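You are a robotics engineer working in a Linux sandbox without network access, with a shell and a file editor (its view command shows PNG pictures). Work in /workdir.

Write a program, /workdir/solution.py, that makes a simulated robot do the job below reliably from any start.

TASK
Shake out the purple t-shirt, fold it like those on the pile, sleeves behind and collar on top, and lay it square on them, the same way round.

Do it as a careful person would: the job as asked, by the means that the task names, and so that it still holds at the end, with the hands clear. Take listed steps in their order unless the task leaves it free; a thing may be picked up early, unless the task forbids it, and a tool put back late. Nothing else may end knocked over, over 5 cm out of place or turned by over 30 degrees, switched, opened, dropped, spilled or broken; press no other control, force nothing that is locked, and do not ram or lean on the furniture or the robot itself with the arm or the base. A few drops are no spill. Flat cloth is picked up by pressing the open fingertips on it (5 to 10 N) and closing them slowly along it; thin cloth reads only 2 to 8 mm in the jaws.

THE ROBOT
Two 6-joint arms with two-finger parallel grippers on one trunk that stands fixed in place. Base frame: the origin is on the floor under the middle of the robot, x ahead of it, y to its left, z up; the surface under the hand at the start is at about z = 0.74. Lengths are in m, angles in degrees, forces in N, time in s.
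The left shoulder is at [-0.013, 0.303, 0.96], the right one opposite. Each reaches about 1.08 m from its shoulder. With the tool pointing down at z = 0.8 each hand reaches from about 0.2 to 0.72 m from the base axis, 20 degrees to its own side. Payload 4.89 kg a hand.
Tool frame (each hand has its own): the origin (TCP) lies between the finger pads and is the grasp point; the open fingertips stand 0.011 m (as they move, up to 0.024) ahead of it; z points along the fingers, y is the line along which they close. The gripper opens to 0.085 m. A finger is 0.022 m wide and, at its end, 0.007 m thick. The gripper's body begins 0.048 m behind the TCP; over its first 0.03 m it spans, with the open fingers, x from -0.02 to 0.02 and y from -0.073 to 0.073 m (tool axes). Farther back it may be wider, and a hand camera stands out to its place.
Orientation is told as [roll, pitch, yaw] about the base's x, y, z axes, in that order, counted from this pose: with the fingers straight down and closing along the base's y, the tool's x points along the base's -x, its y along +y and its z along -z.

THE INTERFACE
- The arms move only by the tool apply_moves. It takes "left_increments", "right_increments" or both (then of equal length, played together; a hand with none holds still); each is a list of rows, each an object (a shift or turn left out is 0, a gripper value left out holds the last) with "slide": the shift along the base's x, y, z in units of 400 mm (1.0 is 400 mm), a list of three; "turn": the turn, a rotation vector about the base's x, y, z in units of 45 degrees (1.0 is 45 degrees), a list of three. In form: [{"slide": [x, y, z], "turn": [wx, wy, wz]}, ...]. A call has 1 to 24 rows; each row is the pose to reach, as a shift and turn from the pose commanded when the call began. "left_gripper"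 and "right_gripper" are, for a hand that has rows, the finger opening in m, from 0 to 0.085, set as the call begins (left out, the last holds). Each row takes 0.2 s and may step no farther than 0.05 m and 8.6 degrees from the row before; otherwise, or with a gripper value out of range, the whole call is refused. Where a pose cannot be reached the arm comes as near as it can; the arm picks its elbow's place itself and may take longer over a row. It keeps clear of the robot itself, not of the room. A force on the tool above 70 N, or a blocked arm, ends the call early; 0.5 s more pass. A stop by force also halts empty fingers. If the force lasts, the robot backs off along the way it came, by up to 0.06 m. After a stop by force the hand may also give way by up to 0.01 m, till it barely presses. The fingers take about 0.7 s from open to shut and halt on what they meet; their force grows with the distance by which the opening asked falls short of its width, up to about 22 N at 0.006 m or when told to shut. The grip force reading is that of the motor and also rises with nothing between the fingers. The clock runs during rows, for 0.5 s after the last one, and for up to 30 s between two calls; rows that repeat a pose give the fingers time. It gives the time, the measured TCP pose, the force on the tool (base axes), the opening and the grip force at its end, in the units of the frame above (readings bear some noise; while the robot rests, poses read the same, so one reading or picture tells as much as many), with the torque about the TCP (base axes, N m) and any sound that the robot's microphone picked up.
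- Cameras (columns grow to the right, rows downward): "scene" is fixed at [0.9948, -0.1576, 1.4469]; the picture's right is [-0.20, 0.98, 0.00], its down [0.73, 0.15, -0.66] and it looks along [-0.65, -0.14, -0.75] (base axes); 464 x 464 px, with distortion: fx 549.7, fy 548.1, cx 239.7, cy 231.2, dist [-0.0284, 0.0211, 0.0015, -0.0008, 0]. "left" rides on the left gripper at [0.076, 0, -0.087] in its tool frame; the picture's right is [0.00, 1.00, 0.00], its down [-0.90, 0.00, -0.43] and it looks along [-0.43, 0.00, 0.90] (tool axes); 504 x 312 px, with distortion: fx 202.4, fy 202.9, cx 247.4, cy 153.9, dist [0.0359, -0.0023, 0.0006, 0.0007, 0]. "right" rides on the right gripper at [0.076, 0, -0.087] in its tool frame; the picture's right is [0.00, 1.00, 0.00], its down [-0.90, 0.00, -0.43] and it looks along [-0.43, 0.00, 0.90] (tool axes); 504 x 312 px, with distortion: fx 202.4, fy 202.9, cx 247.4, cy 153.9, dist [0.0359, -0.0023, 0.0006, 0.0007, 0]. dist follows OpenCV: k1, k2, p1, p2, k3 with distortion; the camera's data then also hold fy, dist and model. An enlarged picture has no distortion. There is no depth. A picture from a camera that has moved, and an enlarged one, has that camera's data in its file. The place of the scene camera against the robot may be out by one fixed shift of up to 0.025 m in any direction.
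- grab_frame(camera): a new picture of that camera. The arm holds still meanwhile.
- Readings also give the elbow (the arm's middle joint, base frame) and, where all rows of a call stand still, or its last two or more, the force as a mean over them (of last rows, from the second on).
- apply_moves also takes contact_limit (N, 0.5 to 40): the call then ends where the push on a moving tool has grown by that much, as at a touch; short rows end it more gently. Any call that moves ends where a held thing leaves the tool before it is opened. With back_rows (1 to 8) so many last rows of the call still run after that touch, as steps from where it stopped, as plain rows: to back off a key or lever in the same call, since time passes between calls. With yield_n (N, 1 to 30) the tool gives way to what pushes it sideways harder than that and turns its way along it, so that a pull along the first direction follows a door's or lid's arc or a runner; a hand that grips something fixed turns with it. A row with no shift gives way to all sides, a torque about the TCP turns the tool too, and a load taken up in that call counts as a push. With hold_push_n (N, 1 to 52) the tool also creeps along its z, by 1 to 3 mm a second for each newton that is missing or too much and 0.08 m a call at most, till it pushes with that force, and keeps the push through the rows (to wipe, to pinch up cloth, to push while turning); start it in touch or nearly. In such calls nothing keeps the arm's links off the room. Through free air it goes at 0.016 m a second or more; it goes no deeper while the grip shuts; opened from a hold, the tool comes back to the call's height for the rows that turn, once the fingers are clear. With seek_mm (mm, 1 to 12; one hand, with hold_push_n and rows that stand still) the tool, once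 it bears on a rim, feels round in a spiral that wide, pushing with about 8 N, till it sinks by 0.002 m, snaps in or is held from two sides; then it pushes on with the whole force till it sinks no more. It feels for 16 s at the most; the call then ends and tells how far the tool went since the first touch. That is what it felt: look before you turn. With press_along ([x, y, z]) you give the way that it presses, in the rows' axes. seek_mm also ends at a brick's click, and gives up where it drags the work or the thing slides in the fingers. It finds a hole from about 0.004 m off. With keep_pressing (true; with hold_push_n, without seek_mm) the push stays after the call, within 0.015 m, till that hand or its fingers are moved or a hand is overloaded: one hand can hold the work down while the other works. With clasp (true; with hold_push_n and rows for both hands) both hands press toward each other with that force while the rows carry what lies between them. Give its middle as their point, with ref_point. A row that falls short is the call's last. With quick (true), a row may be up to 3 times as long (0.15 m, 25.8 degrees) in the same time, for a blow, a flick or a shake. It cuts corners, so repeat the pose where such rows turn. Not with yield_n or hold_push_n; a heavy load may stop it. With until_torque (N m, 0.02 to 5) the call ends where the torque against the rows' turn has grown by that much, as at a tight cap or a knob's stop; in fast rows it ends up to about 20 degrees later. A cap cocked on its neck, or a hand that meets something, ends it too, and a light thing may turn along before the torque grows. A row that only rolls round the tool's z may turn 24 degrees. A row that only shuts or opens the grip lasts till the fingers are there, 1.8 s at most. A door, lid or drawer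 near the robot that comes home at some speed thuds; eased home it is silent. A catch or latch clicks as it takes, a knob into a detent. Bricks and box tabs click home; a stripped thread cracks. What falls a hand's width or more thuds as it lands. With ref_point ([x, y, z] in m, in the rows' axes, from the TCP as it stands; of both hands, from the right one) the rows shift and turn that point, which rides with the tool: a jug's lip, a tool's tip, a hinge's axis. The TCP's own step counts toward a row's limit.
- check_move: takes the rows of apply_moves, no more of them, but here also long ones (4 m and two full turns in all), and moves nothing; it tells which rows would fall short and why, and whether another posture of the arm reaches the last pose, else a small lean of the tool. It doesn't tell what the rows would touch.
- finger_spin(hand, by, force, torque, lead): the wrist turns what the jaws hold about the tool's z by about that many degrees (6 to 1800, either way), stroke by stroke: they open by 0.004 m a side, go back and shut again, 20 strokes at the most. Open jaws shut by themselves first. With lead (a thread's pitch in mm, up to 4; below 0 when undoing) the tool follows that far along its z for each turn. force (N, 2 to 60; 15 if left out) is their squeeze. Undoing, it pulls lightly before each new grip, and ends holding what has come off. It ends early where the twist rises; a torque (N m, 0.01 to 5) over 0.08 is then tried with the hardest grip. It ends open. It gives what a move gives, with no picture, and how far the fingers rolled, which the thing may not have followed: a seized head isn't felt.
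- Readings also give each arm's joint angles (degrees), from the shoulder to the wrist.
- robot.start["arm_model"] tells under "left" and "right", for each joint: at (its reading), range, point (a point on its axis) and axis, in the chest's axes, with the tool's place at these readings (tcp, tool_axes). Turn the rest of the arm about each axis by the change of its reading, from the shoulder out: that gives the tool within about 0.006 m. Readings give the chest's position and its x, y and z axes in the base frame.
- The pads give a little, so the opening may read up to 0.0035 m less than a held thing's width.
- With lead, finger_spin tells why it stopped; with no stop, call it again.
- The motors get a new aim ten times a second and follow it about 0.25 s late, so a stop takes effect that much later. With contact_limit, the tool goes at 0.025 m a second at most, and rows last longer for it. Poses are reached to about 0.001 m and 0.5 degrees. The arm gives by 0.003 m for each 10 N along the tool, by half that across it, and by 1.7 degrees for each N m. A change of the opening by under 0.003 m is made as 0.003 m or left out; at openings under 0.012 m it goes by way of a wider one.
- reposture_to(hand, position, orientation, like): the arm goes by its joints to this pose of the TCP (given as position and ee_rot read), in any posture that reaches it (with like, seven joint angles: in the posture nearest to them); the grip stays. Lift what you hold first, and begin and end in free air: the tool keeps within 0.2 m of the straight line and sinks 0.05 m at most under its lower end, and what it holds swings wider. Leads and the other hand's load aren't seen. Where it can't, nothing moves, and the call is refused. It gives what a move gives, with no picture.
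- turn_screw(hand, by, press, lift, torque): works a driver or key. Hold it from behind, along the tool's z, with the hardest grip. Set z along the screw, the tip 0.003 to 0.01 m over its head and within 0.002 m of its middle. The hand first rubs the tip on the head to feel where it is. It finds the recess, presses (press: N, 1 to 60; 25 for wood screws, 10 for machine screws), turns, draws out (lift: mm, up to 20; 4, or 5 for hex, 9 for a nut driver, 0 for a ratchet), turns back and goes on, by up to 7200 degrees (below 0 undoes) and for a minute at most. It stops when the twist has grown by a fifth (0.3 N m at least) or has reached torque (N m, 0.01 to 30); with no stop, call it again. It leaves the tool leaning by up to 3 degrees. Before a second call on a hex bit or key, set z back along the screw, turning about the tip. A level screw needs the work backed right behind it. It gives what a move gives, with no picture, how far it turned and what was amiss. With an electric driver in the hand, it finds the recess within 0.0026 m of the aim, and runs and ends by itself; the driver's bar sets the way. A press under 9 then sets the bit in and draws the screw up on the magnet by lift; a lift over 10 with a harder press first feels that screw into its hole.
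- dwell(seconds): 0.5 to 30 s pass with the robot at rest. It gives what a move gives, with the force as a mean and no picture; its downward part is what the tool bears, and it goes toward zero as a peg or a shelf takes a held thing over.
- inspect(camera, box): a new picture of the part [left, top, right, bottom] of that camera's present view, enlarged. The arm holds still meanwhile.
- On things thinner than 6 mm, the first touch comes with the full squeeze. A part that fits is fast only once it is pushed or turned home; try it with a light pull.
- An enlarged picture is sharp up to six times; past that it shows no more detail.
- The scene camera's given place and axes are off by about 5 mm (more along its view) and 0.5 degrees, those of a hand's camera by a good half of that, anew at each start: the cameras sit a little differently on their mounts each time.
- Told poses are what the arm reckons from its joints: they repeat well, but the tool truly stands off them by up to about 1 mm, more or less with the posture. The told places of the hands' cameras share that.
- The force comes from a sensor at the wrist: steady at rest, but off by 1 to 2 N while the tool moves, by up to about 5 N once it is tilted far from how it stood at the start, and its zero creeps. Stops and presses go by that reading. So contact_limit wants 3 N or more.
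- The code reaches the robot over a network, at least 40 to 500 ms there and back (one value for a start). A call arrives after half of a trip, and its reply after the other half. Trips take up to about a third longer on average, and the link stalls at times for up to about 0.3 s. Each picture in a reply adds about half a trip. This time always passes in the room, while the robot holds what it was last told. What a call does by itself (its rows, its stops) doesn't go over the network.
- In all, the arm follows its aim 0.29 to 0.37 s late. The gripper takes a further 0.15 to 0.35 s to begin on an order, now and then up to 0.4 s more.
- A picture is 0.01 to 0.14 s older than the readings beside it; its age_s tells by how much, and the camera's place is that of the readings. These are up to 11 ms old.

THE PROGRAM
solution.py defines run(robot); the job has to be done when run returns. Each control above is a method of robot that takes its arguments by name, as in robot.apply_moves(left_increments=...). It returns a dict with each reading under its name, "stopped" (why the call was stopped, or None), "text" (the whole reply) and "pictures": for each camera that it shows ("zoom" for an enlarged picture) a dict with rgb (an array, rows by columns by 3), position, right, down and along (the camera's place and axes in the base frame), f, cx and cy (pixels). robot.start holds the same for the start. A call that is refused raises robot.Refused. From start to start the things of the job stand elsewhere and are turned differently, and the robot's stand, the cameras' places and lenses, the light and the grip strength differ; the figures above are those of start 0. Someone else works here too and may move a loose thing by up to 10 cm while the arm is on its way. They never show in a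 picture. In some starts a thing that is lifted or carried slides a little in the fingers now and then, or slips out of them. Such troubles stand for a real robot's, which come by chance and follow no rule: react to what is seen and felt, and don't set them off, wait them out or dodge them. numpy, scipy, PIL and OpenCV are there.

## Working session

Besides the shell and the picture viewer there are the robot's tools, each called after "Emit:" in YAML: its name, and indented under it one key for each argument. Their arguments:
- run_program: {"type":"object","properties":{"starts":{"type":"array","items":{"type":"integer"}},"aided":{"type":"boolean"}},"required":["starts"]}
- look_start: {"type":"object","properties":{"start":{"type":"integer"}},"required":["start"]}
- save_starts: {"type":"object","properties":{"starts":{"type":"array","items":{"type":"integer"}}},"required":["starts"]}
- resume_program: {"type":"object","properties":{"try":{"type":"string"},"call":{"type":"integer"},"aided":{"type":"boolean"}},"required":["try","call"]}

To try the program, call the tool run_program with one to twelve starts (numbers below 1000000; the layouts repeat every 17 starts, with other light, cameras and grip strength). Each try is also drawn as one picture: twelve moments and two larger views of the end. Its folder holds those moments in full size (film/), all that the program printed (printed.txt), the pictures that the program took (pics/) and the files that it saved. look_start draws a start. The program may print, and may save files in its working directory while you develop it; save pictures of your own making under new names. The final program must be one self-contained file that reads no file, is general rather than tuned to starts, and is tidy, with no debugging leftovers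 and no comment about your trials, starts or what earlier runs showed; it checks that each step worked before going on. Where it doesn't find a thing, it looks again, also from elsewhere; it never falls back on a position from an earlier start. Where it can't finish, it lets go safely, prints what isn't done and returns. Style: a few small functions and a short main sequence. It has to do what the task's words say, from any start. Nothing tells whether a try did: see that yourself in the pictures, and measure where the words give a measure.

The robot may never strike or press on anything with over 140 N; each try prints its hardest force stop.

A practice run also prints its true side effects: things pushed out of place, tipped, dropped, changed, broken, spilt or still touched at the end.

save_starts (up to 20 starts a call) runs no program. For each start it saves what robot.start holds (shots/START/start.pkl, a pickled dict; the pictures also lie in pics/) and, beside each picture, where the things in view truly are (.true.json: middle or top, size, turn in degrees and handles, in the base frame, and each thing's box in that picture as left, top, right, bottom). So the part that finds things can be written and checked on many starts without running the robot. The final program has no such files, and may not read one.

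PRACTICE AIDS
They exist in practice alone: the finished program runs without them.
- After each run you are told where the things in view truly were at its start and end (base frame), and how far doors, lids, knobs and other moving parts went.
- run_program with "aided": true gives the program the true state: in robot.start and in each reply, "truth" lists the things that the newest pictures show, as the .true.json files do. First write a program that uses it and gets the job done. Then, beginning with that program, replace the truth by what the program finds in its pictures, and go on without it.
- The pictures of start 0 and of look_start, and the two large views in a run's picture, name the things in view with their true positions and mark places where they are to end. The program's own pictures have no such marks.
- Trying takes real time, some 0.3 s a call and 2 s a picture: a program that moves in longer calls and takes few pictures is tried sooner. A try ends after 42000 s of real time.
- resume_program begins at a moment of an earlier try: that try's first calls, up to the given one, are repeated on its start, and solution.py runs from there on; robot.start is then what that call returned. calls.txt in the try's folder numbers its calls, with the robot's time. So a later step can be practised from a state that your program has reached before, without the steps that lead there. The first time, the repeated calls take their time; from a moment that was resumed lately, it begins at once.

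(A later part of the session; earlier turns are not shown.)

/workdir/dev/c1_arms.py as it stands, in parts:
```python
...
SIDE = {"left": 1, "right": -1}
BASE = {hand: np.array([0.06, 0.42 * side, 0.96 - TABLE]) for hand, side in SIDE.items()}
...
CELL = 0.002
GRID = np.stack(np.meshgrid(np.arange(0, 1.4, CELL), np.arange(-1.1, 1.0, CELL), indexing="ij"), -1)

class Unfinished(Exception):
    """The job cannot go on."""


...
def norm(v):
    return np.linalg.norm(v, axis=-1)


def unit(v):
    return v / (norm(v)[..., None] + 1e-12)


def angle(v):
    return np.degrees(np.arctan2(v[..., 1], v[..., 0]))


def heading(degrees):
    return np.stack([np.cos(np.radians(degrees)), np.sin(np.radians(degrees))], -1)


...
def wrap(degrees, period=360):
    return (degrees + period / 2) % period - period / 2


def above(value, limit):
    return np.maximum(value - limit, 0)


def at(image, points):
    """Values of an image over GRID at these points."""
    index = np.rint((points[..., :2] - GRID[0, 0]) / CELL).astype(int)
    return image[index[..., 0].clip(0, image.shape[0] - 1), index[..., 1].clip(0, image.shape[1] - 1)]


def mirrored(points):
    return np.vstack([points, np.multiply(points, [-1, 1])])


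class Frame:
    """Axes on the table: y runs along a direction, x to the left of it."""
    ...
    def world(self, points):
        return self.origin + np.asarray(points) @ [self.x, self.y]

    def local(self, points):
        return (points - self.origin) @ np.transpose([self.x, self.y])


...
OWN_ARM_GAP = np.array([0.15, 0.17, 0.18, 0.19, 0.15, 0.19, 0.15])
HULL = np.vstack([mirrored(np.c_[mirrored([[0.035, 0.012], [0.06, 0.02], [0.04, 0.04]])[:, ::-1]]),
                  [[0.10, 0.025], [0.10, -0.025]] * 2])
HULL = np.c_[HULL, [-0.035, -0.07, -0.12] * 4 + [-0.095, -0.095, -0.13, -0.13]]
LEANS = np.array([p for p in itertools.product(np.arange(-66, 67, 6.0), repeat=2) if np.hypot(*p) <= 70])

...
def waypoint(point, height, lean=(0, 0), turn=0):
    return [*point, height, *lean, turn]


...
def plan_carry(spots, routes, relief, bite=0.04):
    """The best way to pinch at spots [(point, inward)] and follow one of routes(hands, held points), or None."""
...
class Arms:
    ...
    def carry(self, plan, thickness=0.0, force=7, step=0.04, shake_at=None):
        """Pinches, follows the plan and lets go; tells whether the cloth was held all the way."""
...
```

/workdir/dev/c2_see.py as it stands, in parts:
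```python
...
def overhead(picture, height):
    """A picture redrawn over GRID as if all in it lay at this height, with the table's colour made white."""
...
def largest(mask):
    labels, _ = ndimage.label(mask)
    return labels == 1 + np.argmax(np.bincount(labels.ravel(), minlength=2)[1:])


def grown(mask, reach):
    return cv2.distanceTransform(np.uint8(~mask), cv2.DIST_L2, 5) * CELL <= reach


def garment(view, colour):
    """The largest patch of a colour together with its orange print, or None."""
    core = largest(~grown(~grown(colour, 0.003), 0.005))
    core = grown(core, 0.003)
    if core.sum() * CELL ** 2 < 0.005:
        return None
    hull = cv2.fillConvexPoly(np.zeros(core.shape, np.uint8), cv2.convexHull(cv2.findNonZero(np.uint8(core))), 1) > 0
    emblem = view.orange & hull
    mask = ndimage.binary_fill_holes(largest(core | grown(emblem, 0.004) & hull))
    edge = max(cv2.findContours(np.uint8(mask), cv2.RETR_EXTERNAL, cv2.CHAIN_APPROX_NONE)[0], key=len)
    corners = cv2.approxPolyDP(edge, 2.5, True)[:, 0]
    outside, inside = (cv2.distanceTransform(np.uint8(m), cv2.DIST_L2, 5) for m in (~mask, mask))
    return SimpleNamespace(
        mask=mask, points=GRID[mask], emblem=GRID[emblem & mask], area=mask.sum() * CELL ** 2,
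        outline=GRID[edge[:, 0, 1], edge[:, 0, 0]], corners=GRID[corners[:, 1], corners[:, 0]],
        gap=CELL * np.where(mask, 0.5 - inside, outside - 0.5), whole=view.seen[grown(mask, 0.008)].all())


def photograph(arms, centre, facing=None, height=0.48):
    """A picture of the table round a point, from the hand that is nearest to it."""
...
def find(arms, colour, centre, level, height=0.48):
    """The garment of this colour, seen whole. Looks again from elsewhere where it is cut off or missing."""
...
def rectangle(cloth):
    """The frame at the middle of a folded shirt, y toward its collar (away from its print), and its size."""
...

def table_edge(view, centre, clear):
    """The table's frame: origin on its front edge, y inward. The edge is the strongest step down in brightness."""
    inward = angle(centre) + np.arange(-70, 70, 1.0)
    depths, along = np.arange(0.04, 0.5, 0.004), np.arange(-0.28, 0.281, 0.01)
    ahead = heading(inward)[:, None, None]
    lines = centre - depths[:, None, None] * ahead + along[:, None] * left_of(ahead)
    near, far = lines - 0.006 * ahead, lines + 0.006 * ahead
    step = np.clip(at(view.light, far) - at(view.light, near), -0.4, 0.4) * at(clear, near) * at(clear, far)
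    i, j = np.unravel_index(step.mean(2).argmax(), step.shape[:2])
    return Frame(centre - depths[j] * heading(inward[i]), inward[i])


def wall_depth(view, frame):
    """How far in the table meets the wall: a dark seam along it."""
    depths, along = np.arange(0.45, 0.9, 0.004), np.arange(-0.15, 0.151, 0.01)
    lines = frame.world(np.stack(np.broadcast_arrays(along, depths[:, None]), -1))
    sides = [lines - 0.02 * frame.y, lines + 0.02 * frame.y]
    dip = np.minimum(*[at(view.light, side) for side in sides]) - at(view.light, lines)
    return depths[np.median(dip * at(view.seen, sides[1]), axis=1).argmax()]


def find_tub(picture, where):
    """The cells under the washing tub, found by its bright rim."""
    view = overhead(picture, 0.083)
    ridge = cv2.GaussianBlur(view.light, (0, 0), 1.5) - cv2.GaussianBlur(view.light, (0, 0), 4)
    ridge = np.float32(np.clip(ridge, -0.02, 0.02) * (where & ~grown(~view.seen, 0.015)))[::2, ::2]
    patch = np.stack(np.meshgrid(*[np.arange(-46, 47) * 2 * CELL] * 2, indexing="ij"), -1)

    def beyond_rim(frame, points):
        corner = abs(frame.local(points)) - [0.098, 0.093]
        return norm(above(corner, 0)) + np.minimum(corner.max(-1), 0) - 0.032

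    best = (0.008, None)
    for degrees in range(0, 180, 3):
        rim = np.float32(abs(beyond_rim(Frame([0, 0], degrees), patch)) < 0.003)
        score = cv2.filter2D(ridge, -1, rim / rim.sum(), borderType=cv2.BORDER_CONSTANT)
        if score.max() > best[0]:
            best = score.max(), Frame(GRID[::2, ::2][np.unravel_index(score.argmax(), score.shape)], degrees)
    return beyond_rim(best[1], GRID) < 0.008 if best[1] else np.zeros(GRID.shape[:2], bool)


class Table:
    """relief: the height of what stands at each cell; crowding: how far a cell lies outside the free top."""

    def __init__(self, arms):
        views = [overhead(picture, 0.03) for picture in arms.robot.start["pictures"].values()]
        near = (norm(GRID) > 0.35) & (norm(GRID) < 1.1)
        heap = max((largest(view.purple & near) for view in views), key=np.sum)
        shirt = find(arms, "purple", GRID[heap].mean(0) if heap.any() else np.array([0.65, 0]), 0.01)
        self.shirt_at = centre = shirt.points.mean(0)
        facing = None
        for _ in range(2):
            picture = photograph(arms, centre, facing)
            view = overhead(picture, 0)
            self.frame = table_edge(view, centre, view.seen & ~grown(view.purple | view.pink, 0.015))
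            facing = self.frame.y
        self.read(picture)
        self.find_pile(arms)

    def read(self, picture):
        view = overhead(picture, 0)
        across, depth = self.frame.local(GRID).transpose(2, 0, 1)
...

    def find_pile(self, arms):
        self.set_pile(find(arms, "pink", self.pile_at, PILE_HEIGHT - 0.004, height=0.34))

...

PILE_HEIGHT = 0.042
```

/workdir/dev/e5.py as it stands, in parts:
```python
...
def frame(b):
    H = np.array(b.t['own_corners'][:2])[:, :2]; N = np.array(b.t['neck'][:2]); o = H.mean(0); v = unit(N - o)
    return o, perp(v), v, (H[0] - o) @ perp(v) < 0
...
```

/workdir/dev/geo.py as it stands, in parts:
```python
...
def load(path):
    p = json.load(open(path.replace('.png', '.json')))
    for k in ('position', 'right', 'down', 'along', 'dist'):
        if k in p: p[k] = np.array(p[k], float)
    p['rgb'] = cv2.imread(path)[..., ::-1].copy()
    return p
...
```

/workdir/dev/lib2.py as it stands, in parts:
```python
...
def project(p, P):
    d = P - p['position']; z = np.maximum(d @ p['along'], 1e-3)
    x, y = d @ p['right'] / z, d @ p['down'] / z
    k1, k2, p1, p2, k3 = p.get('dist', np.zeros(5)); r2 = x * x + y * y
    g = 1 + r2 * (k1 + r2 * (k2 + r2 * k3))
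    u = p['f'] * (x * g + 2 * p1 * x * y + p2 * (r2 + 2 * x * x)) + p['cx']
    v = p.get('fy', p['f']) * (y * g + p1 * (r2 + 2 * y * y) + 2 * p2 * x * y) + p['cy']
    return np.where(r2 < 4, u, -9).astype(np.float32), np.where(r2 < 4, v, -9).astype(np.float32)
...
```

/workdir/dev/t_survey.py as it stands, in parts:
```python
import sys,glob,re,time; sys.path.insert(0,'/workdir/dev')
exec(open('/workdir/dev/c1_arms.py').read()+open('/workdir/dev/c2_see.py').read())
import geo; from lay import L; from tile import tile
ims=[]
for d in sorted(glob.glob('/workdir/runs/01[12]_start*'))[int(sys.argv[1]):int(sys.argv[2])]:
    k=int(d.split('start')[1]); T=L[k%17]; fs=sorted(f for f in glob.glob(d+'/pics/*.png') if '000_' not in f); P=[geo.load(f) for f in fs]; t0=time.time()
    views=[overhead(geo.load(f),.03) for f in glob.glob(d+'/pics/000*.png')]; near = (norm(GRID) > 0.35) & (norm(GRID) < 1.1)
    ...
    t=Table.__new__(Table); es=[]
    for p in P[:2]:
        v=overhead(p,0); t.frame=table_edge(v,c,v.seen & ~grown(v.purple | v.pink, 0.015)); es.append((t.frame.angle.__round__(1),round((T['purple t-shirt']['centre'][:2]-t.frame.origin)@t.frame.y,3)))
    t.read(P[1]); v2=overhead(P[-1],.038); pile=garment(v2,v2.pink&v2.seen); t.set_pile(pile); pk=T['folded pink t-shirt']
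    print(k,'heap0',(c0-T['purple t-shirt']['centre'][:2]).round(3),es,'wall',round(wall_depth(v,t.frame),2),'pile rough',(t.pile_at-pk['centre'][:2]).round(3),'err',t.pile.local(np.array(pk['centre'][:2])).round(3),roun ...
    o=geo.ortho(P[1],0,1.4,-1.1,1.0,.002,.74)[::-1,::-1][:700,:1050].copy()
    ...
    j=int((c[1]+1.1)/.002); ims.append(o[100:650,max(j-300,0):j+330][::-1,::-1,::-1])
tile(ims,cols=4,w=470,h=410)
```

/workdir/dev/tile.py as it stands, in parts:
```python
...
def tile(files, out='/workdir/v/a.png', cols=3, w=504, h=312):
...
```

View /workdir/v/a.png

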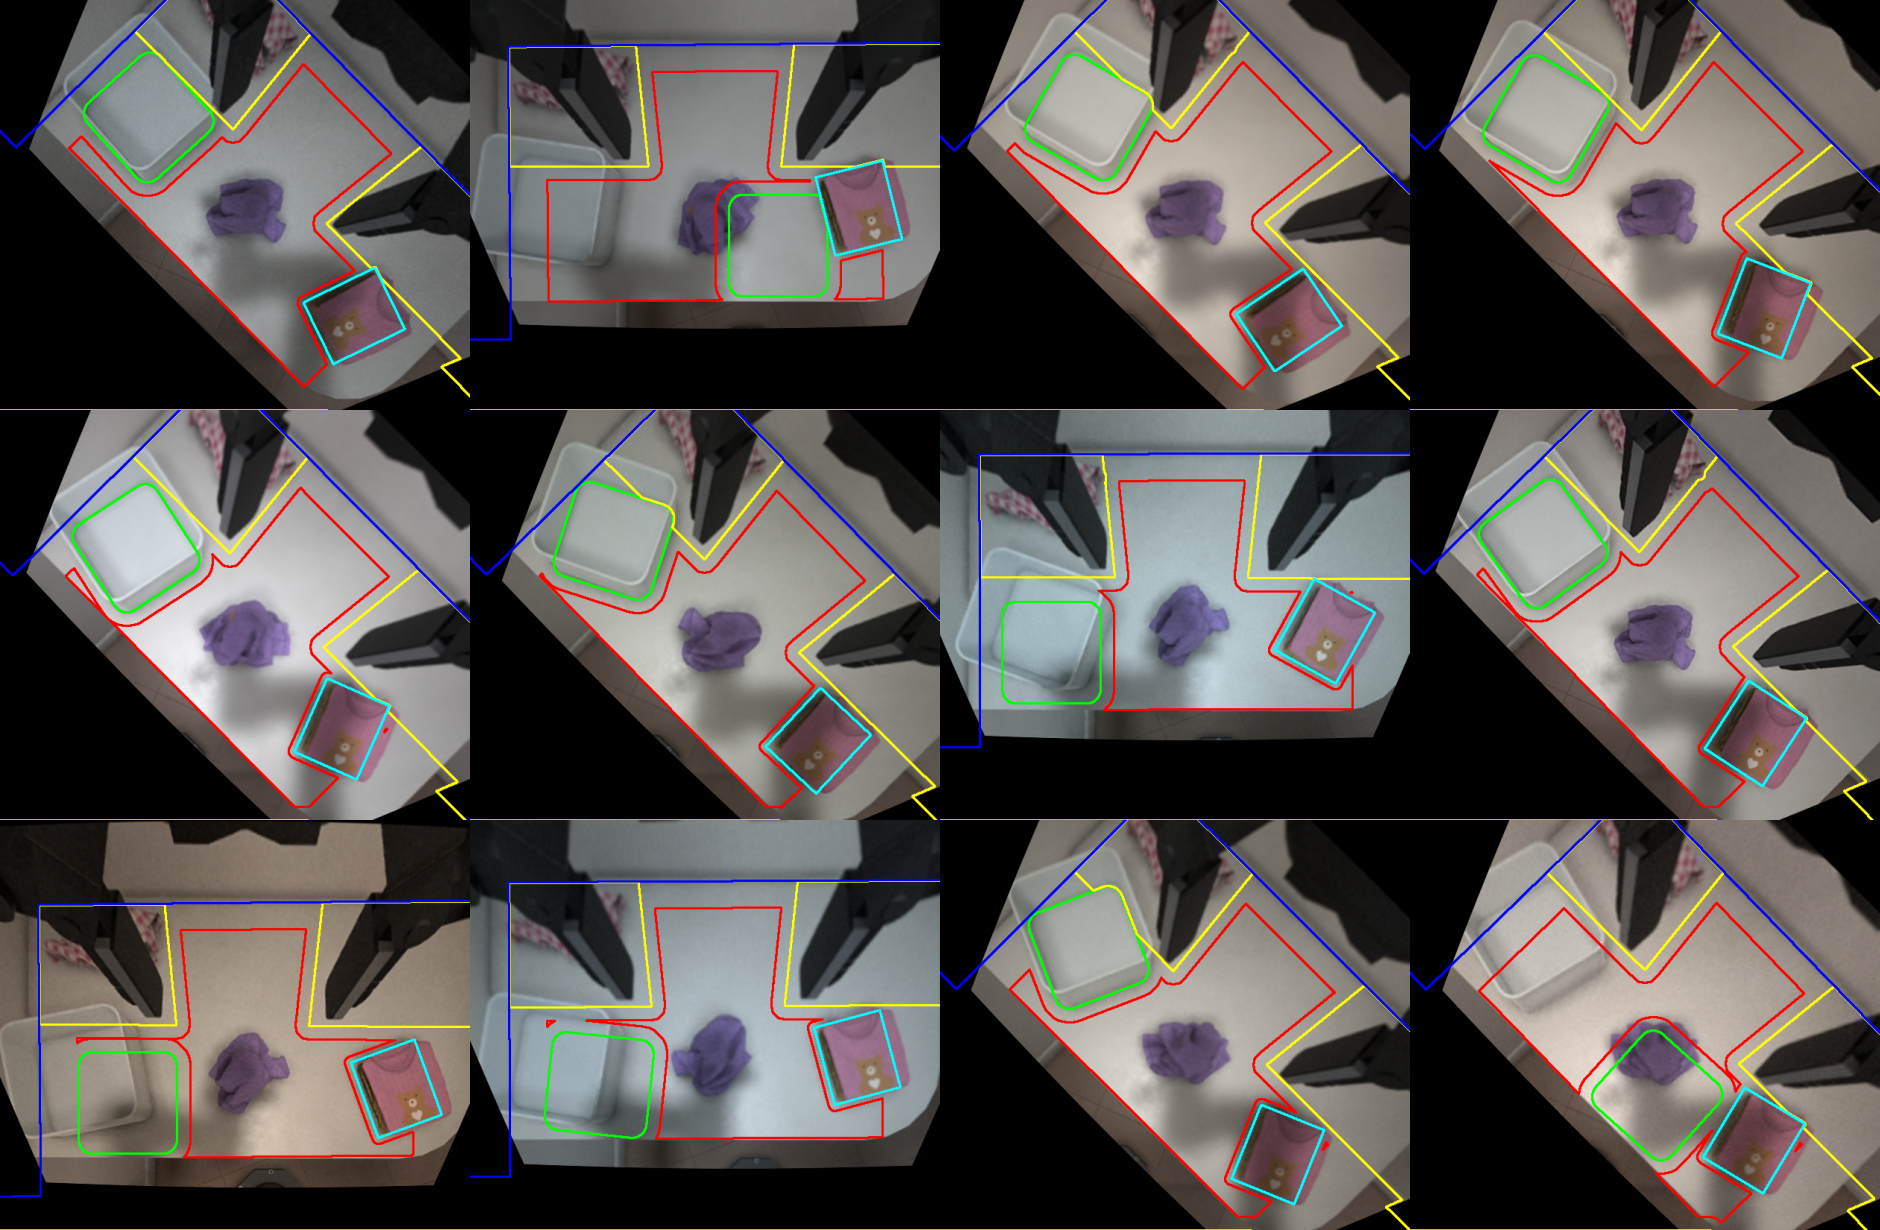

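```bash
cd /workdir/dev; python3 - <<'E'
s=open('c2_see.py').read()
a=s.index('def find_tub'); b=s.index('    def find_pile')
s=s[:a]+'''def find_tub(picture, where):
    """The cells under the washing tub, found by its thin bright rim."""
    view = overhead(picture, 0.083)
    light = cv2.GaussianBlur(view.light, (0, 0), 1.0)
    ridge = np.max([light - np.maximum(np.roll(light, step, (0, 1)), np.roll(light, np.negative(step), (0, 1)))
                    for step in ((5, 0), (0, 5), (4, 4), (4, -4))], axis=0)
    ridge = np.float32(np.clip(ridge, 0, 0.06) * (where & ~grown(~view.seen, 0.015)))[::2, ::2]
    patch = np.stack(np.meshgrid(*[np.arange(-46, 47) * 2 * CELL] * 2, indexing="ij"), -1)

    def beyond_rim(frame, points):
        corner = abs(frame.local(points)) - [0.098, 0.093]
        return norm(above(corner, 0)) + np.minimum(corner.max(-1), 0) - 0.032

    best = (0.018, None)
    for degrees in range(0, 180, 3):
        rim = np.float32(abs(beyond_rim(Frame([0, 0], degrees), patch)) < 0.003)
        score = cv2.filter2D(ridge, -1, rim / rim.sum(), borderType=cv2.BORDER_CONSTANT)
        if score.max() > best[0]:
            best = score.max(), Frame(GRID[::2, ::2][np.unravel_index(score.argmax(), score.shape)], degrees)
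    DBG.append(round(float(best[0]), 3))
    return best[0], beyond_rim(best[1], GRID) < 0.008 if best[1] else np.zeros(GRID.shape[:2], bool)


class Table:
    """relief: the height of what stands at each cell; crowding: how far a cell lies outside the free top."""

    def __init__(self, arms):
        views = [overhead(picture, 0.03) for picture in arms.robot.start["pictures"].values()]
        near = (norm(GRID) > 0.35) & (norm(GRID) < 1.1)
        heap = max((largest(view.purple & near) for view in views), key=np.sum)
        shirt = find(arms, "purple", GRID[heap].mean(0) if heap.any() else np.array([0.65, 0]), 0.01)
        self.shirt_at = shirt.points.mean(0)
        self.frame = table_edge(shirt.view, self.shirt_at)
        self.read([photograph(arms, self.frame.world([across, 0.28]), self.frame.y) for across in (0.22, 0, -0.22)])
        self.find_pile(arms)

    def read(self, pictures):
        views = [overhead(picture, 0) for picture in pictures]
        across, depth = self.frame.local(GRID).transpose(2, 0, 1)
        wall = np.median([wall_depth(view, self.frame) for view in views])
        self.top = (depth > 0) & (depth < wall) & (abs(across) < 0.65)
        seen = np.any([view.seen for view in views], axis=0)
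        pink = np.any([view.pink & view.seen for view in views], axis=0) & self.top & (depth > 0.02)
        pile = largest(~grown(~pink, 0.014))
        self.pile_at = GRID[pile].mean(0) if pile.any() else self.frame.origin
        self.fixed = np.where(depth > 0, 0.0, np.where(GRID[..., 0] < 0.2, 0.06, -0.3))
        self.fixed[self.top & (~seen & (depth > 0.2) | grown(pink & ~grown(pile, 0.08), 0.015))] = 0.06
        plain = self.top & (depth > 0.03) & ~grown(pink | largest(views[1].purple), 0.025)
        self.fixed[max((find_tub(picture, plain) for picture in pictures), key=lambda tub: tub[0])[1]] = 0.09
        self.fixed[(depth > wall - 0.02) | (across > 0.58) & (depth > -0.1)] = 1.0
        self.top &= abs(across) < 0.45

'''+s[b:]
s=s.replace('def table_edge(view, centre, clear):','def table_edge(view, centre):').replace('''    inward = angle(centre) + np.arange(-70, 70, 1.0)
''','''    clear = view.seen & ~grown(view.purple | view.pink, 0.015)
    inward = angle(centre) + np.arange(-70, 70, 1.0)
''').replace('mask=mask, points','view=view, mask=mask, points')
s=s.replace('''depths, along = np.arange(0.45, 0.9, 0.004), np.arange(-0.15, 0.151, 0.01)''','''depths, along = np.arange(0.45, 0.9, 0.004), np.arange(-0.35, 0.351, 0.01)''').replace('''return depths[np.median(dip * at(view.seen, sides[1]), axis=1).argmax()]''','''return depths[(np.clip(dip, -0.05, 0.05) * at(view.seen, sides[0]) * at(view.seen, sides[1])).sum(1).argmax()]''')
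s+='DBG = []\n'
open('c2_see.py','w').write(s)
s=open('t_survey.py').read()
s=s.replace('for p in P[:2]','for p in P[:1]').replace(",v.seen & ~grown(v.purple | v.pink, 0.015))",")").replace('t.read(P[1])','DBG.clear(); t.read([P[3],P[1],P[4]])').replace("round(wall_depth(v,t.frame),2)","[round(float(wall_depth(overhead(p,0),t.frame)),2) for p in (P[3],P[1])],DBG")
s=s.replace("tile(ims,cols=4,w=470,h=410)","""f=Frame(pk['centre'][:2],pk['yaw']+90); g=np.stack(np.meshgrid(np.arange(.15,-.15,-.0005),np.arange(.15,-.15,-.0005)),-1); Wd=f.world(g)
uv=geo.project(P[-1],np.dstack([Wd,np.full(g.shape[:2],.778)])).astype(np.float32); o=cv2.remap(P[-1]['rgb'],uv[...,0],uv[...,1],cv2.INTER_CUBIC)[...,::-1].copy()
cv2.rectangle(o,(300-189,300-229),(300+189,300+229),(0,255,0),1); cv2.drawContours(o,cv2.findContours(np.uint8(at(pile.mask,Wd)),cv2.RETR_LIST,cv2.CHAIN_APPROX_NONE)[0],-1,(255,0,0),1); ims.append(o)
tile(ims,cols=5,w=380,h=330)""")
open('t_survey.py','w').write(s)
E
python3 t_survey.py 0 22 | sed 's/np.float64//g'
```

```text
0 heap0 [ 0.004 -0.013] [(-45.5, (0.222))] wall [0.7, 0.7] [0.033, 0.027, 0.018] pile rough [-0.001  0.013] err [-0.004  0.012] -1.0 [0.173 0.204] True True 2.8
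10 heap0 [0.001 0.012] [(-0.5, (0.227))] wall [0.7, 0.7] [0.027, 0.018, 0.018] pile rough [-0.008 -0.004] err [0.002 0.009] -1.0 [0.175 0.207] True True 2.6
11 heap0 [-0.007 -0.015] [(-45.3, (0.222))] wall [0.71, 0.71] [0.032, 0.028, 0.018] pile rough [-0.007  0.006] err [0.002 0.008] 1.0 [0.175 0.207] True True 2.5
12 heap0 [0.007 0.011] [(-45.1, (0.221))] wall [0.71, 0.71] [0.04, 0.029, 0.018] pile rough [-0.005  0.003] err [-0.     0.006] 2.0 [0.174 0.206] True True 2.5
13 heap0 [ 0.002 -0.007] [(-45.2, (0.218))] wall [0.69, 0.69] [0.039, 0.021, 0.018] pile rough [-0.011  0.001] err [0.004 0.01 ] 1.0 [0.173 0.206] True True 2.6
2 heap0 [ 0.026 -0.04 ] [(-45.6, (0.218))] wall [0.7, 0.7] [0.034, 0.028, 0.018] pile rough [-0.005  0.003] err [0.002 0.006] 1.0 [0.175 0.205] True True 2.6
3 heap0 [0.007 0.01 ] [(0.2, (0.222))] wall [0.7, 0.71] [0.03, 0.022, 0.018] pile rough [-0.001  0.002] err [-0.001  0.002] 1.0 [0.176 0.208] True True 2.6
4 heap0 [-0.002 -0.006] [(-45.7, (0.22))] wall [0.7, 0.7] [0.04, 0.023, 0.018] pile rough [-0.011  0.004] err [0.003 0.011] 0.0 [0.174 0.207] True True 2.6
5 heap0 [ 0.011 -0.007] [(-1.5, (0.222))] wall [0.7, 0.7] [0.034, 0.018, 0.018] pile rough [-0.007 -0.001] err [-0.001  0.007] 1.0 [0.171 0.205] True True 2.6
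7 heap0 [0.007 0.005] [(-0.7, (0.222))] wall [0.71, 0.71] [0.03, 0.018, 0.018] pile rough [-0.006 -0.004] err [0.002 0.007] 0.0 [0.172 0.204] True True 2.5
8 heap0 [0.001 0.002] [(-44.9, (0.215))] wall [0.7, 0.7] [0.03, 0.022, 0.018] pile rough [-0.01   0.001] err [0.003 0.01 ] 1.0 [0.172 0.204] True True 2.5
9 heap0 [-0.011 -0.007] [(-45.9, (0.225))] wall [0.7, 0.71] [0.035, 0.018, 0.018] pile rough [-0.013  0.008] err [-0.     0.015] 0.0 [0.178 0.208] True True 2.5
1 heap0 [0.002 0.006] [(-1.2, (0.226))] wall [0.7, 0.7] [0.034, 0.022, 0.018] pile rough [-0.011  0.002] err [0.004 0.01 ] 0.0 [0.176 0.207] True True 2.6
14 heap0 [-0.001 -0.002] [(-45.0, (0.222))] wall [0.69, 0.7] [0.039, 0.026, 0.018] pile rough [-0.009  0.005] err [0.002 0.01 ] 1.0 [0.177 0.207] True True 2.7
15 heap0 [ 0.006 -0.004] [(0.4, (0.215))] wall [0.69, 0.69] [0.03, 0.021, 0.018] pile rough [-0.004  0.001] err [0.001 0.004] 2.0 [0.176 0.207] True True 2.9
16 heap0 [ 0.013 -0.015] [(-43.9, (0.22))] wall [0.7, 0.7] [0.035, 0.018, 0.018] pile rough [-0.008  0.005] err [-0.002  0.009] -1.0 [0.171 0.203] True True 2.8
21 heap0 [ 0.002 -0.01 ] [(-44.5, (0.213))] wall [0.69, 0.69] [0.04, 0.022, 0.018] pile rough [-0.008  0.   ] err [0.004 0.007] 1.0 [0.173 0.205] True True 2.8
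22 heap0 [-0.003 -0.008] [(-0.5, (0.219))] wall [0.71, 0.71] [0.032, 0.018, 0.018] pile rough [-0.012 -0.003] err [-0.001  0.012] 1.0 [0.173 0.206] True True 2.8
24 heap0 [ 0.009 -0.015] [(0.2, (0.222))] wall [0.71, 0.71] [0.031, 0.018, 0.018] pile rough [-0.008 -0.003] err [0.001 0.009] 1.0 [0.173 0.205] True True 2.8
27 heap0 [0.004 0.001] [(-0.7, (0.225))] wall [0.7, 0.7] [0.028, 0.02, 0.018] pile rough [-0.009 -0.004] err [0.002 0.01 ] 0.0 [0.171 0.202] True True 2.9
29 heap0 [-0.019 -0.003] [(-46.4, (0.221))] wall [0.71, 0.71] [0.036, 0.029, 0.018] pile rough [-0.008 -0.   ] err [0.004 0.007] 0.0 [0.175 0.208] True True 3.0
6 heap0 [ 0.005 -0.007] [(-45.3, (0.22))] wall [0.69, 0.69] [0.034, 0.028, 0.018] pile rough [-0.01   0.003] err [0.002 0.01 ] 1.0 [0.173 0.206] True True 2.9
```

View /workdir/v/a.png

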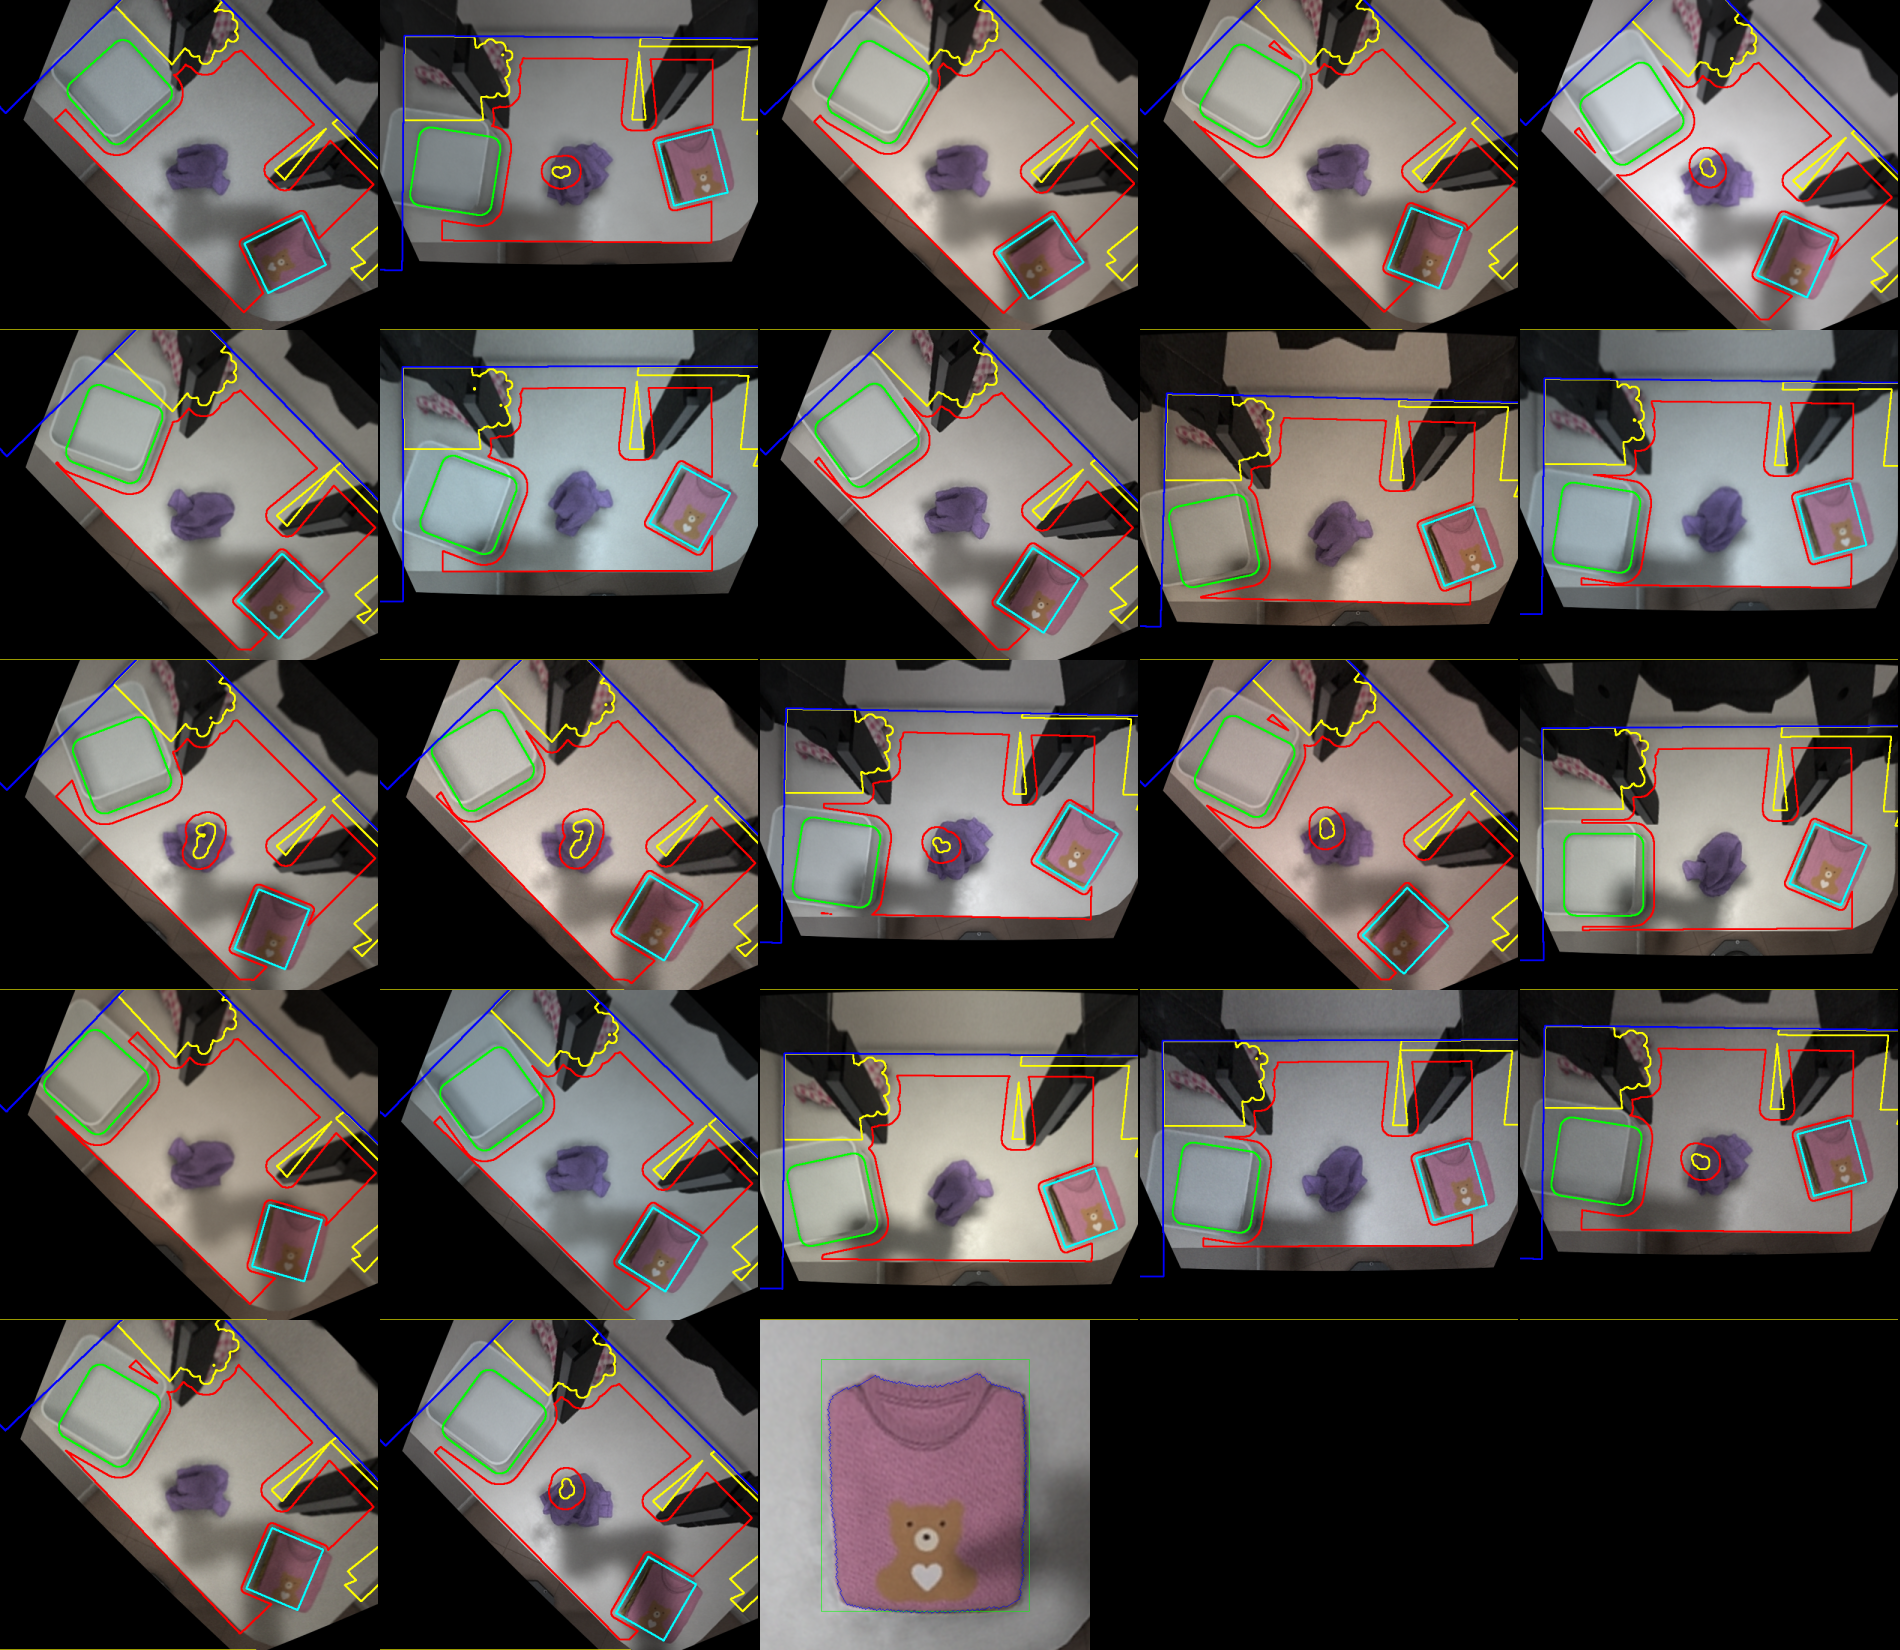

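```bash
cd /workdir/dev; python3 - <<'E'
s=open('c2_see.py').read()
s=s.replace('''        pink = np.any([view.pink & view.seen for view in views], axis=0) & self.top & (depth > 0.02)
''','''        shirt = grown(np.any([largest(view.purple) for view in views], axis=0), 0.02)
        pink = np.any([view.pink & view.seen for view in views], axis=0) & self.top & (depth > 0.02) & ~shirt
''').replace("~grown(pink | largest(views[1].purple), 0.025)","~grown(pink, 0.025) & ~shirt")
s=s.replace("    DBG.append(round(float(best[0]), 3))\n","").replace("DBG = []\n","").replace("PILE_HEIGHT - 0.004, height=0.34","PILE_HEIGHT - 0.012, height=0.36")
s=s.replace("\n\nPILE_HEIGHT = 0.042\n","\n").rstrip()+"\n"
open('c2_see.py','w').write(s)
s=open('c1_arms.py').read()
s=s.replace('''

class Unfinished''','''
PILE_HEIGHT = 0.042
HALF_WIDTH, LENGTH = 0.161, 0.446


class Unfinished''',1)
s=s.replace('''HULL = np.vstack([mirrored(np.c_[mirrored([[0.035, 0.012], [0.06, 0.02], [0.04, 0.04]])[:, ::-1]]),
                  [[0.10, 0.025], [0.10, -0.025]] * 2])
HULL = np.c_[HULL, [-0.035, -0.07, -0.12] * 4 + [-0.095, -0.095, -0.13, -0.13]]
''','''HULL = np.array([[a * x, b * y, z] for a in (1, -1) for b in (1, -1)
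                 for x, y, z in ((0.012, 0.035, -0.035), (0.02, 0.06, -0.07), (0.04, 0.04, -0.12))]
                + [[0.10, y, z] for y in (0.025, -0.025) for z in (-0.095, -0.13)])
''')
open('c1_arms.py','w').write(s)
E
cat > c3_spread.py <<'E'


# ---------------------------------------------------------------- the shape of a t-shirt
# In a shirt's frame the origin is the middle of the hem and y points to the collar.

def polyline(*corners, spacing=0.015):
    return np.vstack([np.linspace(a, b, max(2, int(norm(np.subtract(b, a)) / spacing))) for a, b in zip(corners, corners[1:])])


HEM = polyline((-0.14, 0), (0.14, 0))
HEM_END = np.vstack([HEM, mirrored(polyline((HALF_WIDTH, 0.02), (HALF_WIDTH, 0.11)))])
FLANK = polyline((HALF_WIDTH, 0.02), (HALF_WIDTH, 0.22))
COLLAR = mirrored(polyline((0, 0.426), (0.03, 0.431), (0.052, 0.442), (0.075, 0.43), spacing=0.006))
BODY = np.vstack([HEM, mirrored(FLANK), COLLAR, mirrored(polyline((0.085, 0.424), (0.125, 0.402)))])


def gaps(cloth, frame, shape):
    """How far each point of a shape lies outside the cloth."""
    return ndimage.map_coordinates(cloth.gap, ((frame.world(shape) - GRID[0, 0]) / CELL).T, order=1, mode="nearest")


def fit(cloth, frame, shape):
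    """The frame near this one in which the shape lies best on the cloth's outline."""
    def moved(change):
        return Frame(frame.origin + change[:2], frame.angle + 300 * change[2])

    best = optimize.least_squares(lambda change: np.r_[gaps(cloth, moved(change), shape), 0.15 * change],
                                  np.zeros(3), loss="soft_l1", f_scale=0.003, x_scale=0.01)
    return moved(best.x)


def find_hem(cloth):
    """The frame of the likeliest hem, a straight edge of the shirt's width between square corners, and its misfit."""
    def misfit(frame):
        hollow = above(gaps(cloth, frame, HEM_END * [0.8, 0.8] + [0, 0.03]), 0)
        return np.minimum(abs(gaps(cloth, frame, HEM_END)), 0.03).mean() + hollow.mean()

    guesses = [Frame((a + b) / 2, angle(b - a) + 90) for a, b in itertools.permutations(cloth.corners, 2)
               if 0.22 < norm(b - a) < 0.36]
    frames = [fit(cloth, frame, HEM_END) for frame in sorted(guesses, key=misfit)[:5]]
    return min(((frame, misfit(frame)) for frame in frames), key=lambda found: found[1], default=(None, 1))


def flat_frame(cloth, hem):
    """The shirt's frame if it lies flat and open, with both sleeves out; else None."""
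    frame = fit(cloth, hem, BODY)
    misfit = abs(gaps(cloth, frame, BODY))
    x, y = frame.local(cloth.outline).T
    sleeves = min(x[y > 0.2].max(initial=0), -x[y > 0.2].min(initial=0))
    return frame if misfit.mean() < 0.006 and np.percentile(misfit, 95) < 0.02 and sleeves > 0.185 else None


def tip_spot(cloth, tip, depth=0.016):
    """Where to pinch a tip of the outline, and the direction into the cloth."""
    inward = unit(cloth.points[norm(cloth.points - tip) < 0.05].mean(0) - tip)
    return tip + depth * inward, inward


def hem_corner(cloth, frame, side):
    points = frame.local(cloth.outline)
    points = points[points[:, 1] < 0.12]
    return points[np.argmax(points @ [side, -1])]


# ---------------------------------------------------------------- shaking out

def strain(hand, points, height):
    """A rough cost of having this hand at these points."""
    away, other = norm(points - BASE[hand][:2]), norm(points - BASE[hand][:2] * [1, -1])
    reach = np.hypot(away, height - BASE[hand][2])
    return 100 * above(reach, 0.85) + 3000 * above(reach, 1.05) + 500 * above(0.33, away) + 500 * above(0.47, other)


def line_turn(left, right):
    """How far the line from the right hand to the left one is turned from the arms' most open stance."""
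    middle = (left + right) / 2
    return wrap(angle(left - right) - angle(unit(BASE["left"][:2] - middle) - unit(BASE["right"][:2] - middle)))


def pair_strain(left, right, height=0):
    crossing = abs(line_turn(left, right))
    return strain("left", left, height) + strain("right", right, height) + 0.1 * above(crossing, 45) + 3 * above(crossing, 85)


def placements(table, footprint, cost):
    """For each direction, the frame on the free top that costs least: [(cost, frame)], best first."""
    found = []
    for degrees in np.arange(0, 360, 10) + table.frame.angle:
        frame = Frame([0, 0], degrees)

        def where(point):
            return table.spots + frame.world(point)

        crowding = at(table.crowding, table.spots[:, None] + frame.world(footprint))
        costs = 1500 * crowding.max(1) + 3000 * crowding.mean(1) + cost(where, degrees)
        costs += 30 * norm(where(footprint.mean(0)) - table.frame.world([-0.04, 0.26]))
        found.append((costs.min(), Frame(table.spots[costs.argmin()], degrees)))
    return sorted(found, key=lambda option: option[0])


def lay_ways(held, frame, offsets, drop, turn=0):
    """Ways that lift the held points till the cloth hangs free, shake it, and lay it down along the frame's y."""
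    top, start = drop + 0.03, frame.world([0, 1.12 * drop])
    middle = held.mean(0)
    ways = []
    for point, offset in zip(held, offsets):
        arm = angle(point - middle)
        radius = np.linspace(norm(point - middle), abs(offset), 4)
        way = [waypoint(point, 0.13)]
        way += [waypoint(middle + k / 3 * (start - middle) + radius[k] * heading(arm + k / 3 * turn),
                         top * share, turn=k / 3 * turn) for k, share in ((1, 0.7), (2, 0.95), (3, 1))]
        way += [waypoint(way[-1][:2], top + 0.09, turn=turn)]
        way += [waypoint(frame.world([offset, short * drop]), 0.014 + high * drop, turn=turn)
                for short, high in ((1.12, 1.03), (0.83, 0.64), (0.49, 0.26), (0.2, 0.06), (0, 0))]
        ways.append(way)
    return ways


def draw_out(arms, table, cloth):
    """Lifts the shirt by a tip and lays it down in a line, so that its farthest corner shows at the other end."""
    def routes(hands, held):
        def cost(where, _):
            near, far = where([0, 0]), where([0, 0.48])
            return (strain(hands[0], near, 0) + strain(hands[0], where([0, 0.56]), 0.6)
                    + np.minimum(pair_strain(near, far), pair_strain(far, near)))

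        for extra, frame in placements(table, mirrored(polyline((0.03, -0.03), (0.08, 0.25), (0.04, 0.5), spacing=0.06)), cost)[:3]:
            yield extra, lay_ways(held, frame, [0], 0.5), frame

    tips = cloth.outline[::4]
    slimness = np.array([-np.sum(norm(cloth.points[::4] - tip) < 0.06) / 700 for tip in tips])
    score = slimness + 1.5 * norm(tips - cloth.points.mean(0)) - 5 * at(table.crowding, tips) + 0.01 * RANDOM.normal(size=len(tips))
    for _ in range(4):
        tip = tips[score.argmax()]
        plan = plan_carry([tip_spot(cloth, tip)], routes, table.relief)
        if plan:
            return lay(arms, table, plan, 0.5, thickness=0.012)
        score[norm(tips - tip) < 0.06] = -np.inf


def plan_two_handed(table, spots, drop, footprint, half=None, sides=(1, -1), extra_cost=None):
    """Lays the cloth from two spots; side +1 puts the first spot on the left of the frame's y."""
    def routes(hands, held):
        reach = half(held) if half else norm(held[0] - held[1]) / 2
        first = SIDE[hands[0]]
        options = []
        for side in sides:
            x = side * first * reach

            def cost(where, degrees):
                total = pair_strain(where([x, 0]), where([-x, 0]))
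                total += pair_strain(where([x, 1.12 * drop]), where([-x, 1.12 * drop]), drop + 0.1)
                return total + (extra_cost(where, degrees) if extra_cost else 0)

            options += [(extra, frame, side) for extra, frame in placements(table, footprint(reach), cost)[:3]]
        for extra, frame, side in sorted(options, key=lambda option: option[0])[:3]:
            offsets = [side * reach, -side * reach]
            turn = line_turn(*frame.world([[offsets[0], 0], [offsets[1], 0]])[::first]) - line_turn(*held[::first])
            turn += wrap(angle(side * frame.x) - angle(held[0] - held[1]) - turn)
            yield extra, lay_ways(held, frame, offsets, drop, turn), frame

    return plan_carry(spots, routes, table.relief)


def lay(arms, table, plan, drop, thickness):
    """Carries out a lay; gives the frame along which the cloth was laid, or None."""
    if plan and arms.carry(plan, thickness, step=0.045, shake_at=4):
        table.shirt_at = plan.note[0].world([0, drop / 2])
        return plan.note[0]


def lay_by_tips(arms, table, cloth, laid):
    """Hangs the shirt from the tip that hung lowest and the one farthest from it."""
    def footprint(half):
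        return mirrored(polyline((0, -0.02), (half + 0.02, -0.02), (half * 0.7, 0.3), (0, 0.33), spacing=0.07))

    first = cloth.corners[np.argmax(laid.local(cloth.corners)[:, 1])]
    second = cloth.corners[np.argmax(norm(cloth.corners - first))]
    if norm(second - first) > 0.3:
        spots = [tip_spot(cloth, first), tip_spot(cloth, second)]
        return lay(arms, table, plan_two_handed(table, spots, 0.34, footprint), 0.3, thickness=0.008)


def lay_by_hem(arms, table, cloth, hem, face_up):
    """Hangs the shirt from the corners of its hem and lays it on its face where both hands can fold it."""
    def half(held):
        return HALF_WIDTH - 0.001 - np.mean(abs(hem.local(held)[:, 0] - corners[:, 0]))

    def footprint(_):
        return mirrored(polyline((0, -0.03), (0.17, -0.03), (0.17, 0.2), (0.235, 0.3), (0.07, 0.41), (0, 0.41), spacing=0.06))

    def folding(where, degrees):
        ends = [[pair_strain(where([x, y]), where([-x, y])) for y in (0, 0.39)] for x in (0.07, -0.07)]
        return np.sum(ends, 1).min(0) + 0.25 * above(abs(wrap(degrees + 180 - table.pile.angle)), 25)

    corners = np.array([hem_corner(cloth, hem, side) for side in (1, -1)])
    spots = [(hem.world(corner + [-0.012 * side, 0.012]), hem.y) for corner, side in zip(corners, (1, -1))]
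    plan = plan_two_handed(table, spots, 0.44, footprint, half, [-1 if face_up else 1], folding)
    return lay(arms, table, plan, 0.42, thickness=0.004)


def shake_out(arms, table):
    """Lays the shirt down again and again till it lies flat on its face; gives what is seen then, and its frame."""
    laid, hem_tries = None, 0
    for _ in range(14):
        cloth = find(arms, "purple", table.shirt_at, 0.006)
        table.shirt_at = cloth.points.mean(0)
        hem, misfit = find_hem(cloth)
        flat = flat_frame(cloth, hem) if hem else None
        face_up = len(cloth.emblem) * CELL ** 2 > 0.0025
        if flat and hem_tries and laid and not face_up:
            return cloth, flat
        long = hem and np.ptp(hem.local(cloth.outline)[:, 1]) > 0.36
        if misfit < 0.009 and (long or not hem_tries) and hem_tries < 5:
            laid, hem_tries = lay_by_hem(arms, table, cloth, hem, face_up), hem_tries + 1
            if laid or (long and hem_tries < 4):
                continue
        laid = (laid and lay_by_tips(arms, table, cloth, laid)) or draw_out(arms, table, cloth)
        hem_tries = 0
    raise Unfinished("the shirt could not be spread flat")


RANDOM = np.random.default_rng(0)
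E
cat > t_hem.py <<'E'
import sys,glob,re,time; sys.path.insert(0,'/workdir/dev')
exec(''.join(open('/workdir/dev/'+f).read() for f in ('c1_arms.py','c2_see.py','c3_spread.py')))
import geo; from tile import tile
ims=[]
for d in sorted(glob.glob('/workdir/runs/009_start*'))+sorted(glob.glob('/workdir/runs/00[345]_start*')):
    fs=sorted(f for f in glob.glob(d+'/pics/*.png') if '000_' not in f and 'scene' not in f)
    for f in fs[:5 if d[-2:] in('40','57') or '009' not in d else 2]:
        p=geo.load(f); v=overhead(p,.006); c=garment(v,v.purple&v.seen)
        if not c: continue
        t0=time.time(); hem,m=find_hem(c); fl=hem and flat_frame(c,hem); ms=abs(gaps(c,fit(c,hem,BODY),BODY)) if hem else np.ones(1)
        o=cv2.remap(p['rgb'],*np.nan_to_num(geo.project(p,np.dstack([GRID,np.full(GRID.shape[:2],.746)])),nan=-9).astype(np.float32).transpose(2,0,1),cv2.INTER_LINEAR)[...,::-1].copy()
        px=lambda q:tuple(((q-GRID[0,0])/CELL).round().astype(int)[::-1].tolist())
        if hem:
            for q in (fl.world(BODY) if fl else hem.world(HEM_END)): cv2.circle(o,px(q),2,(0,255,0) if fl else (0,255,255) if m<.009 else (0,0,255),-1)
        j,i=px(c.points.mean(0)); o=o[max(i-160,0):i+160,j-160:j+160][::-1,::-1].copy()
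        cv2.putText(o,f"{d[-7:]} {m*1000:.1f} | {ms.mean()*1000:.1f} {np.percentile(ms,95)*1000:.0f} e{len(c.emblem)*4e-2:.0f}",(2,20),0,.7,(255,0,0),2); ims.append(o)
tile(ims,cols=9,w=210,h=210)
E
python3 t_hem.py
```

```text
(no output)
```

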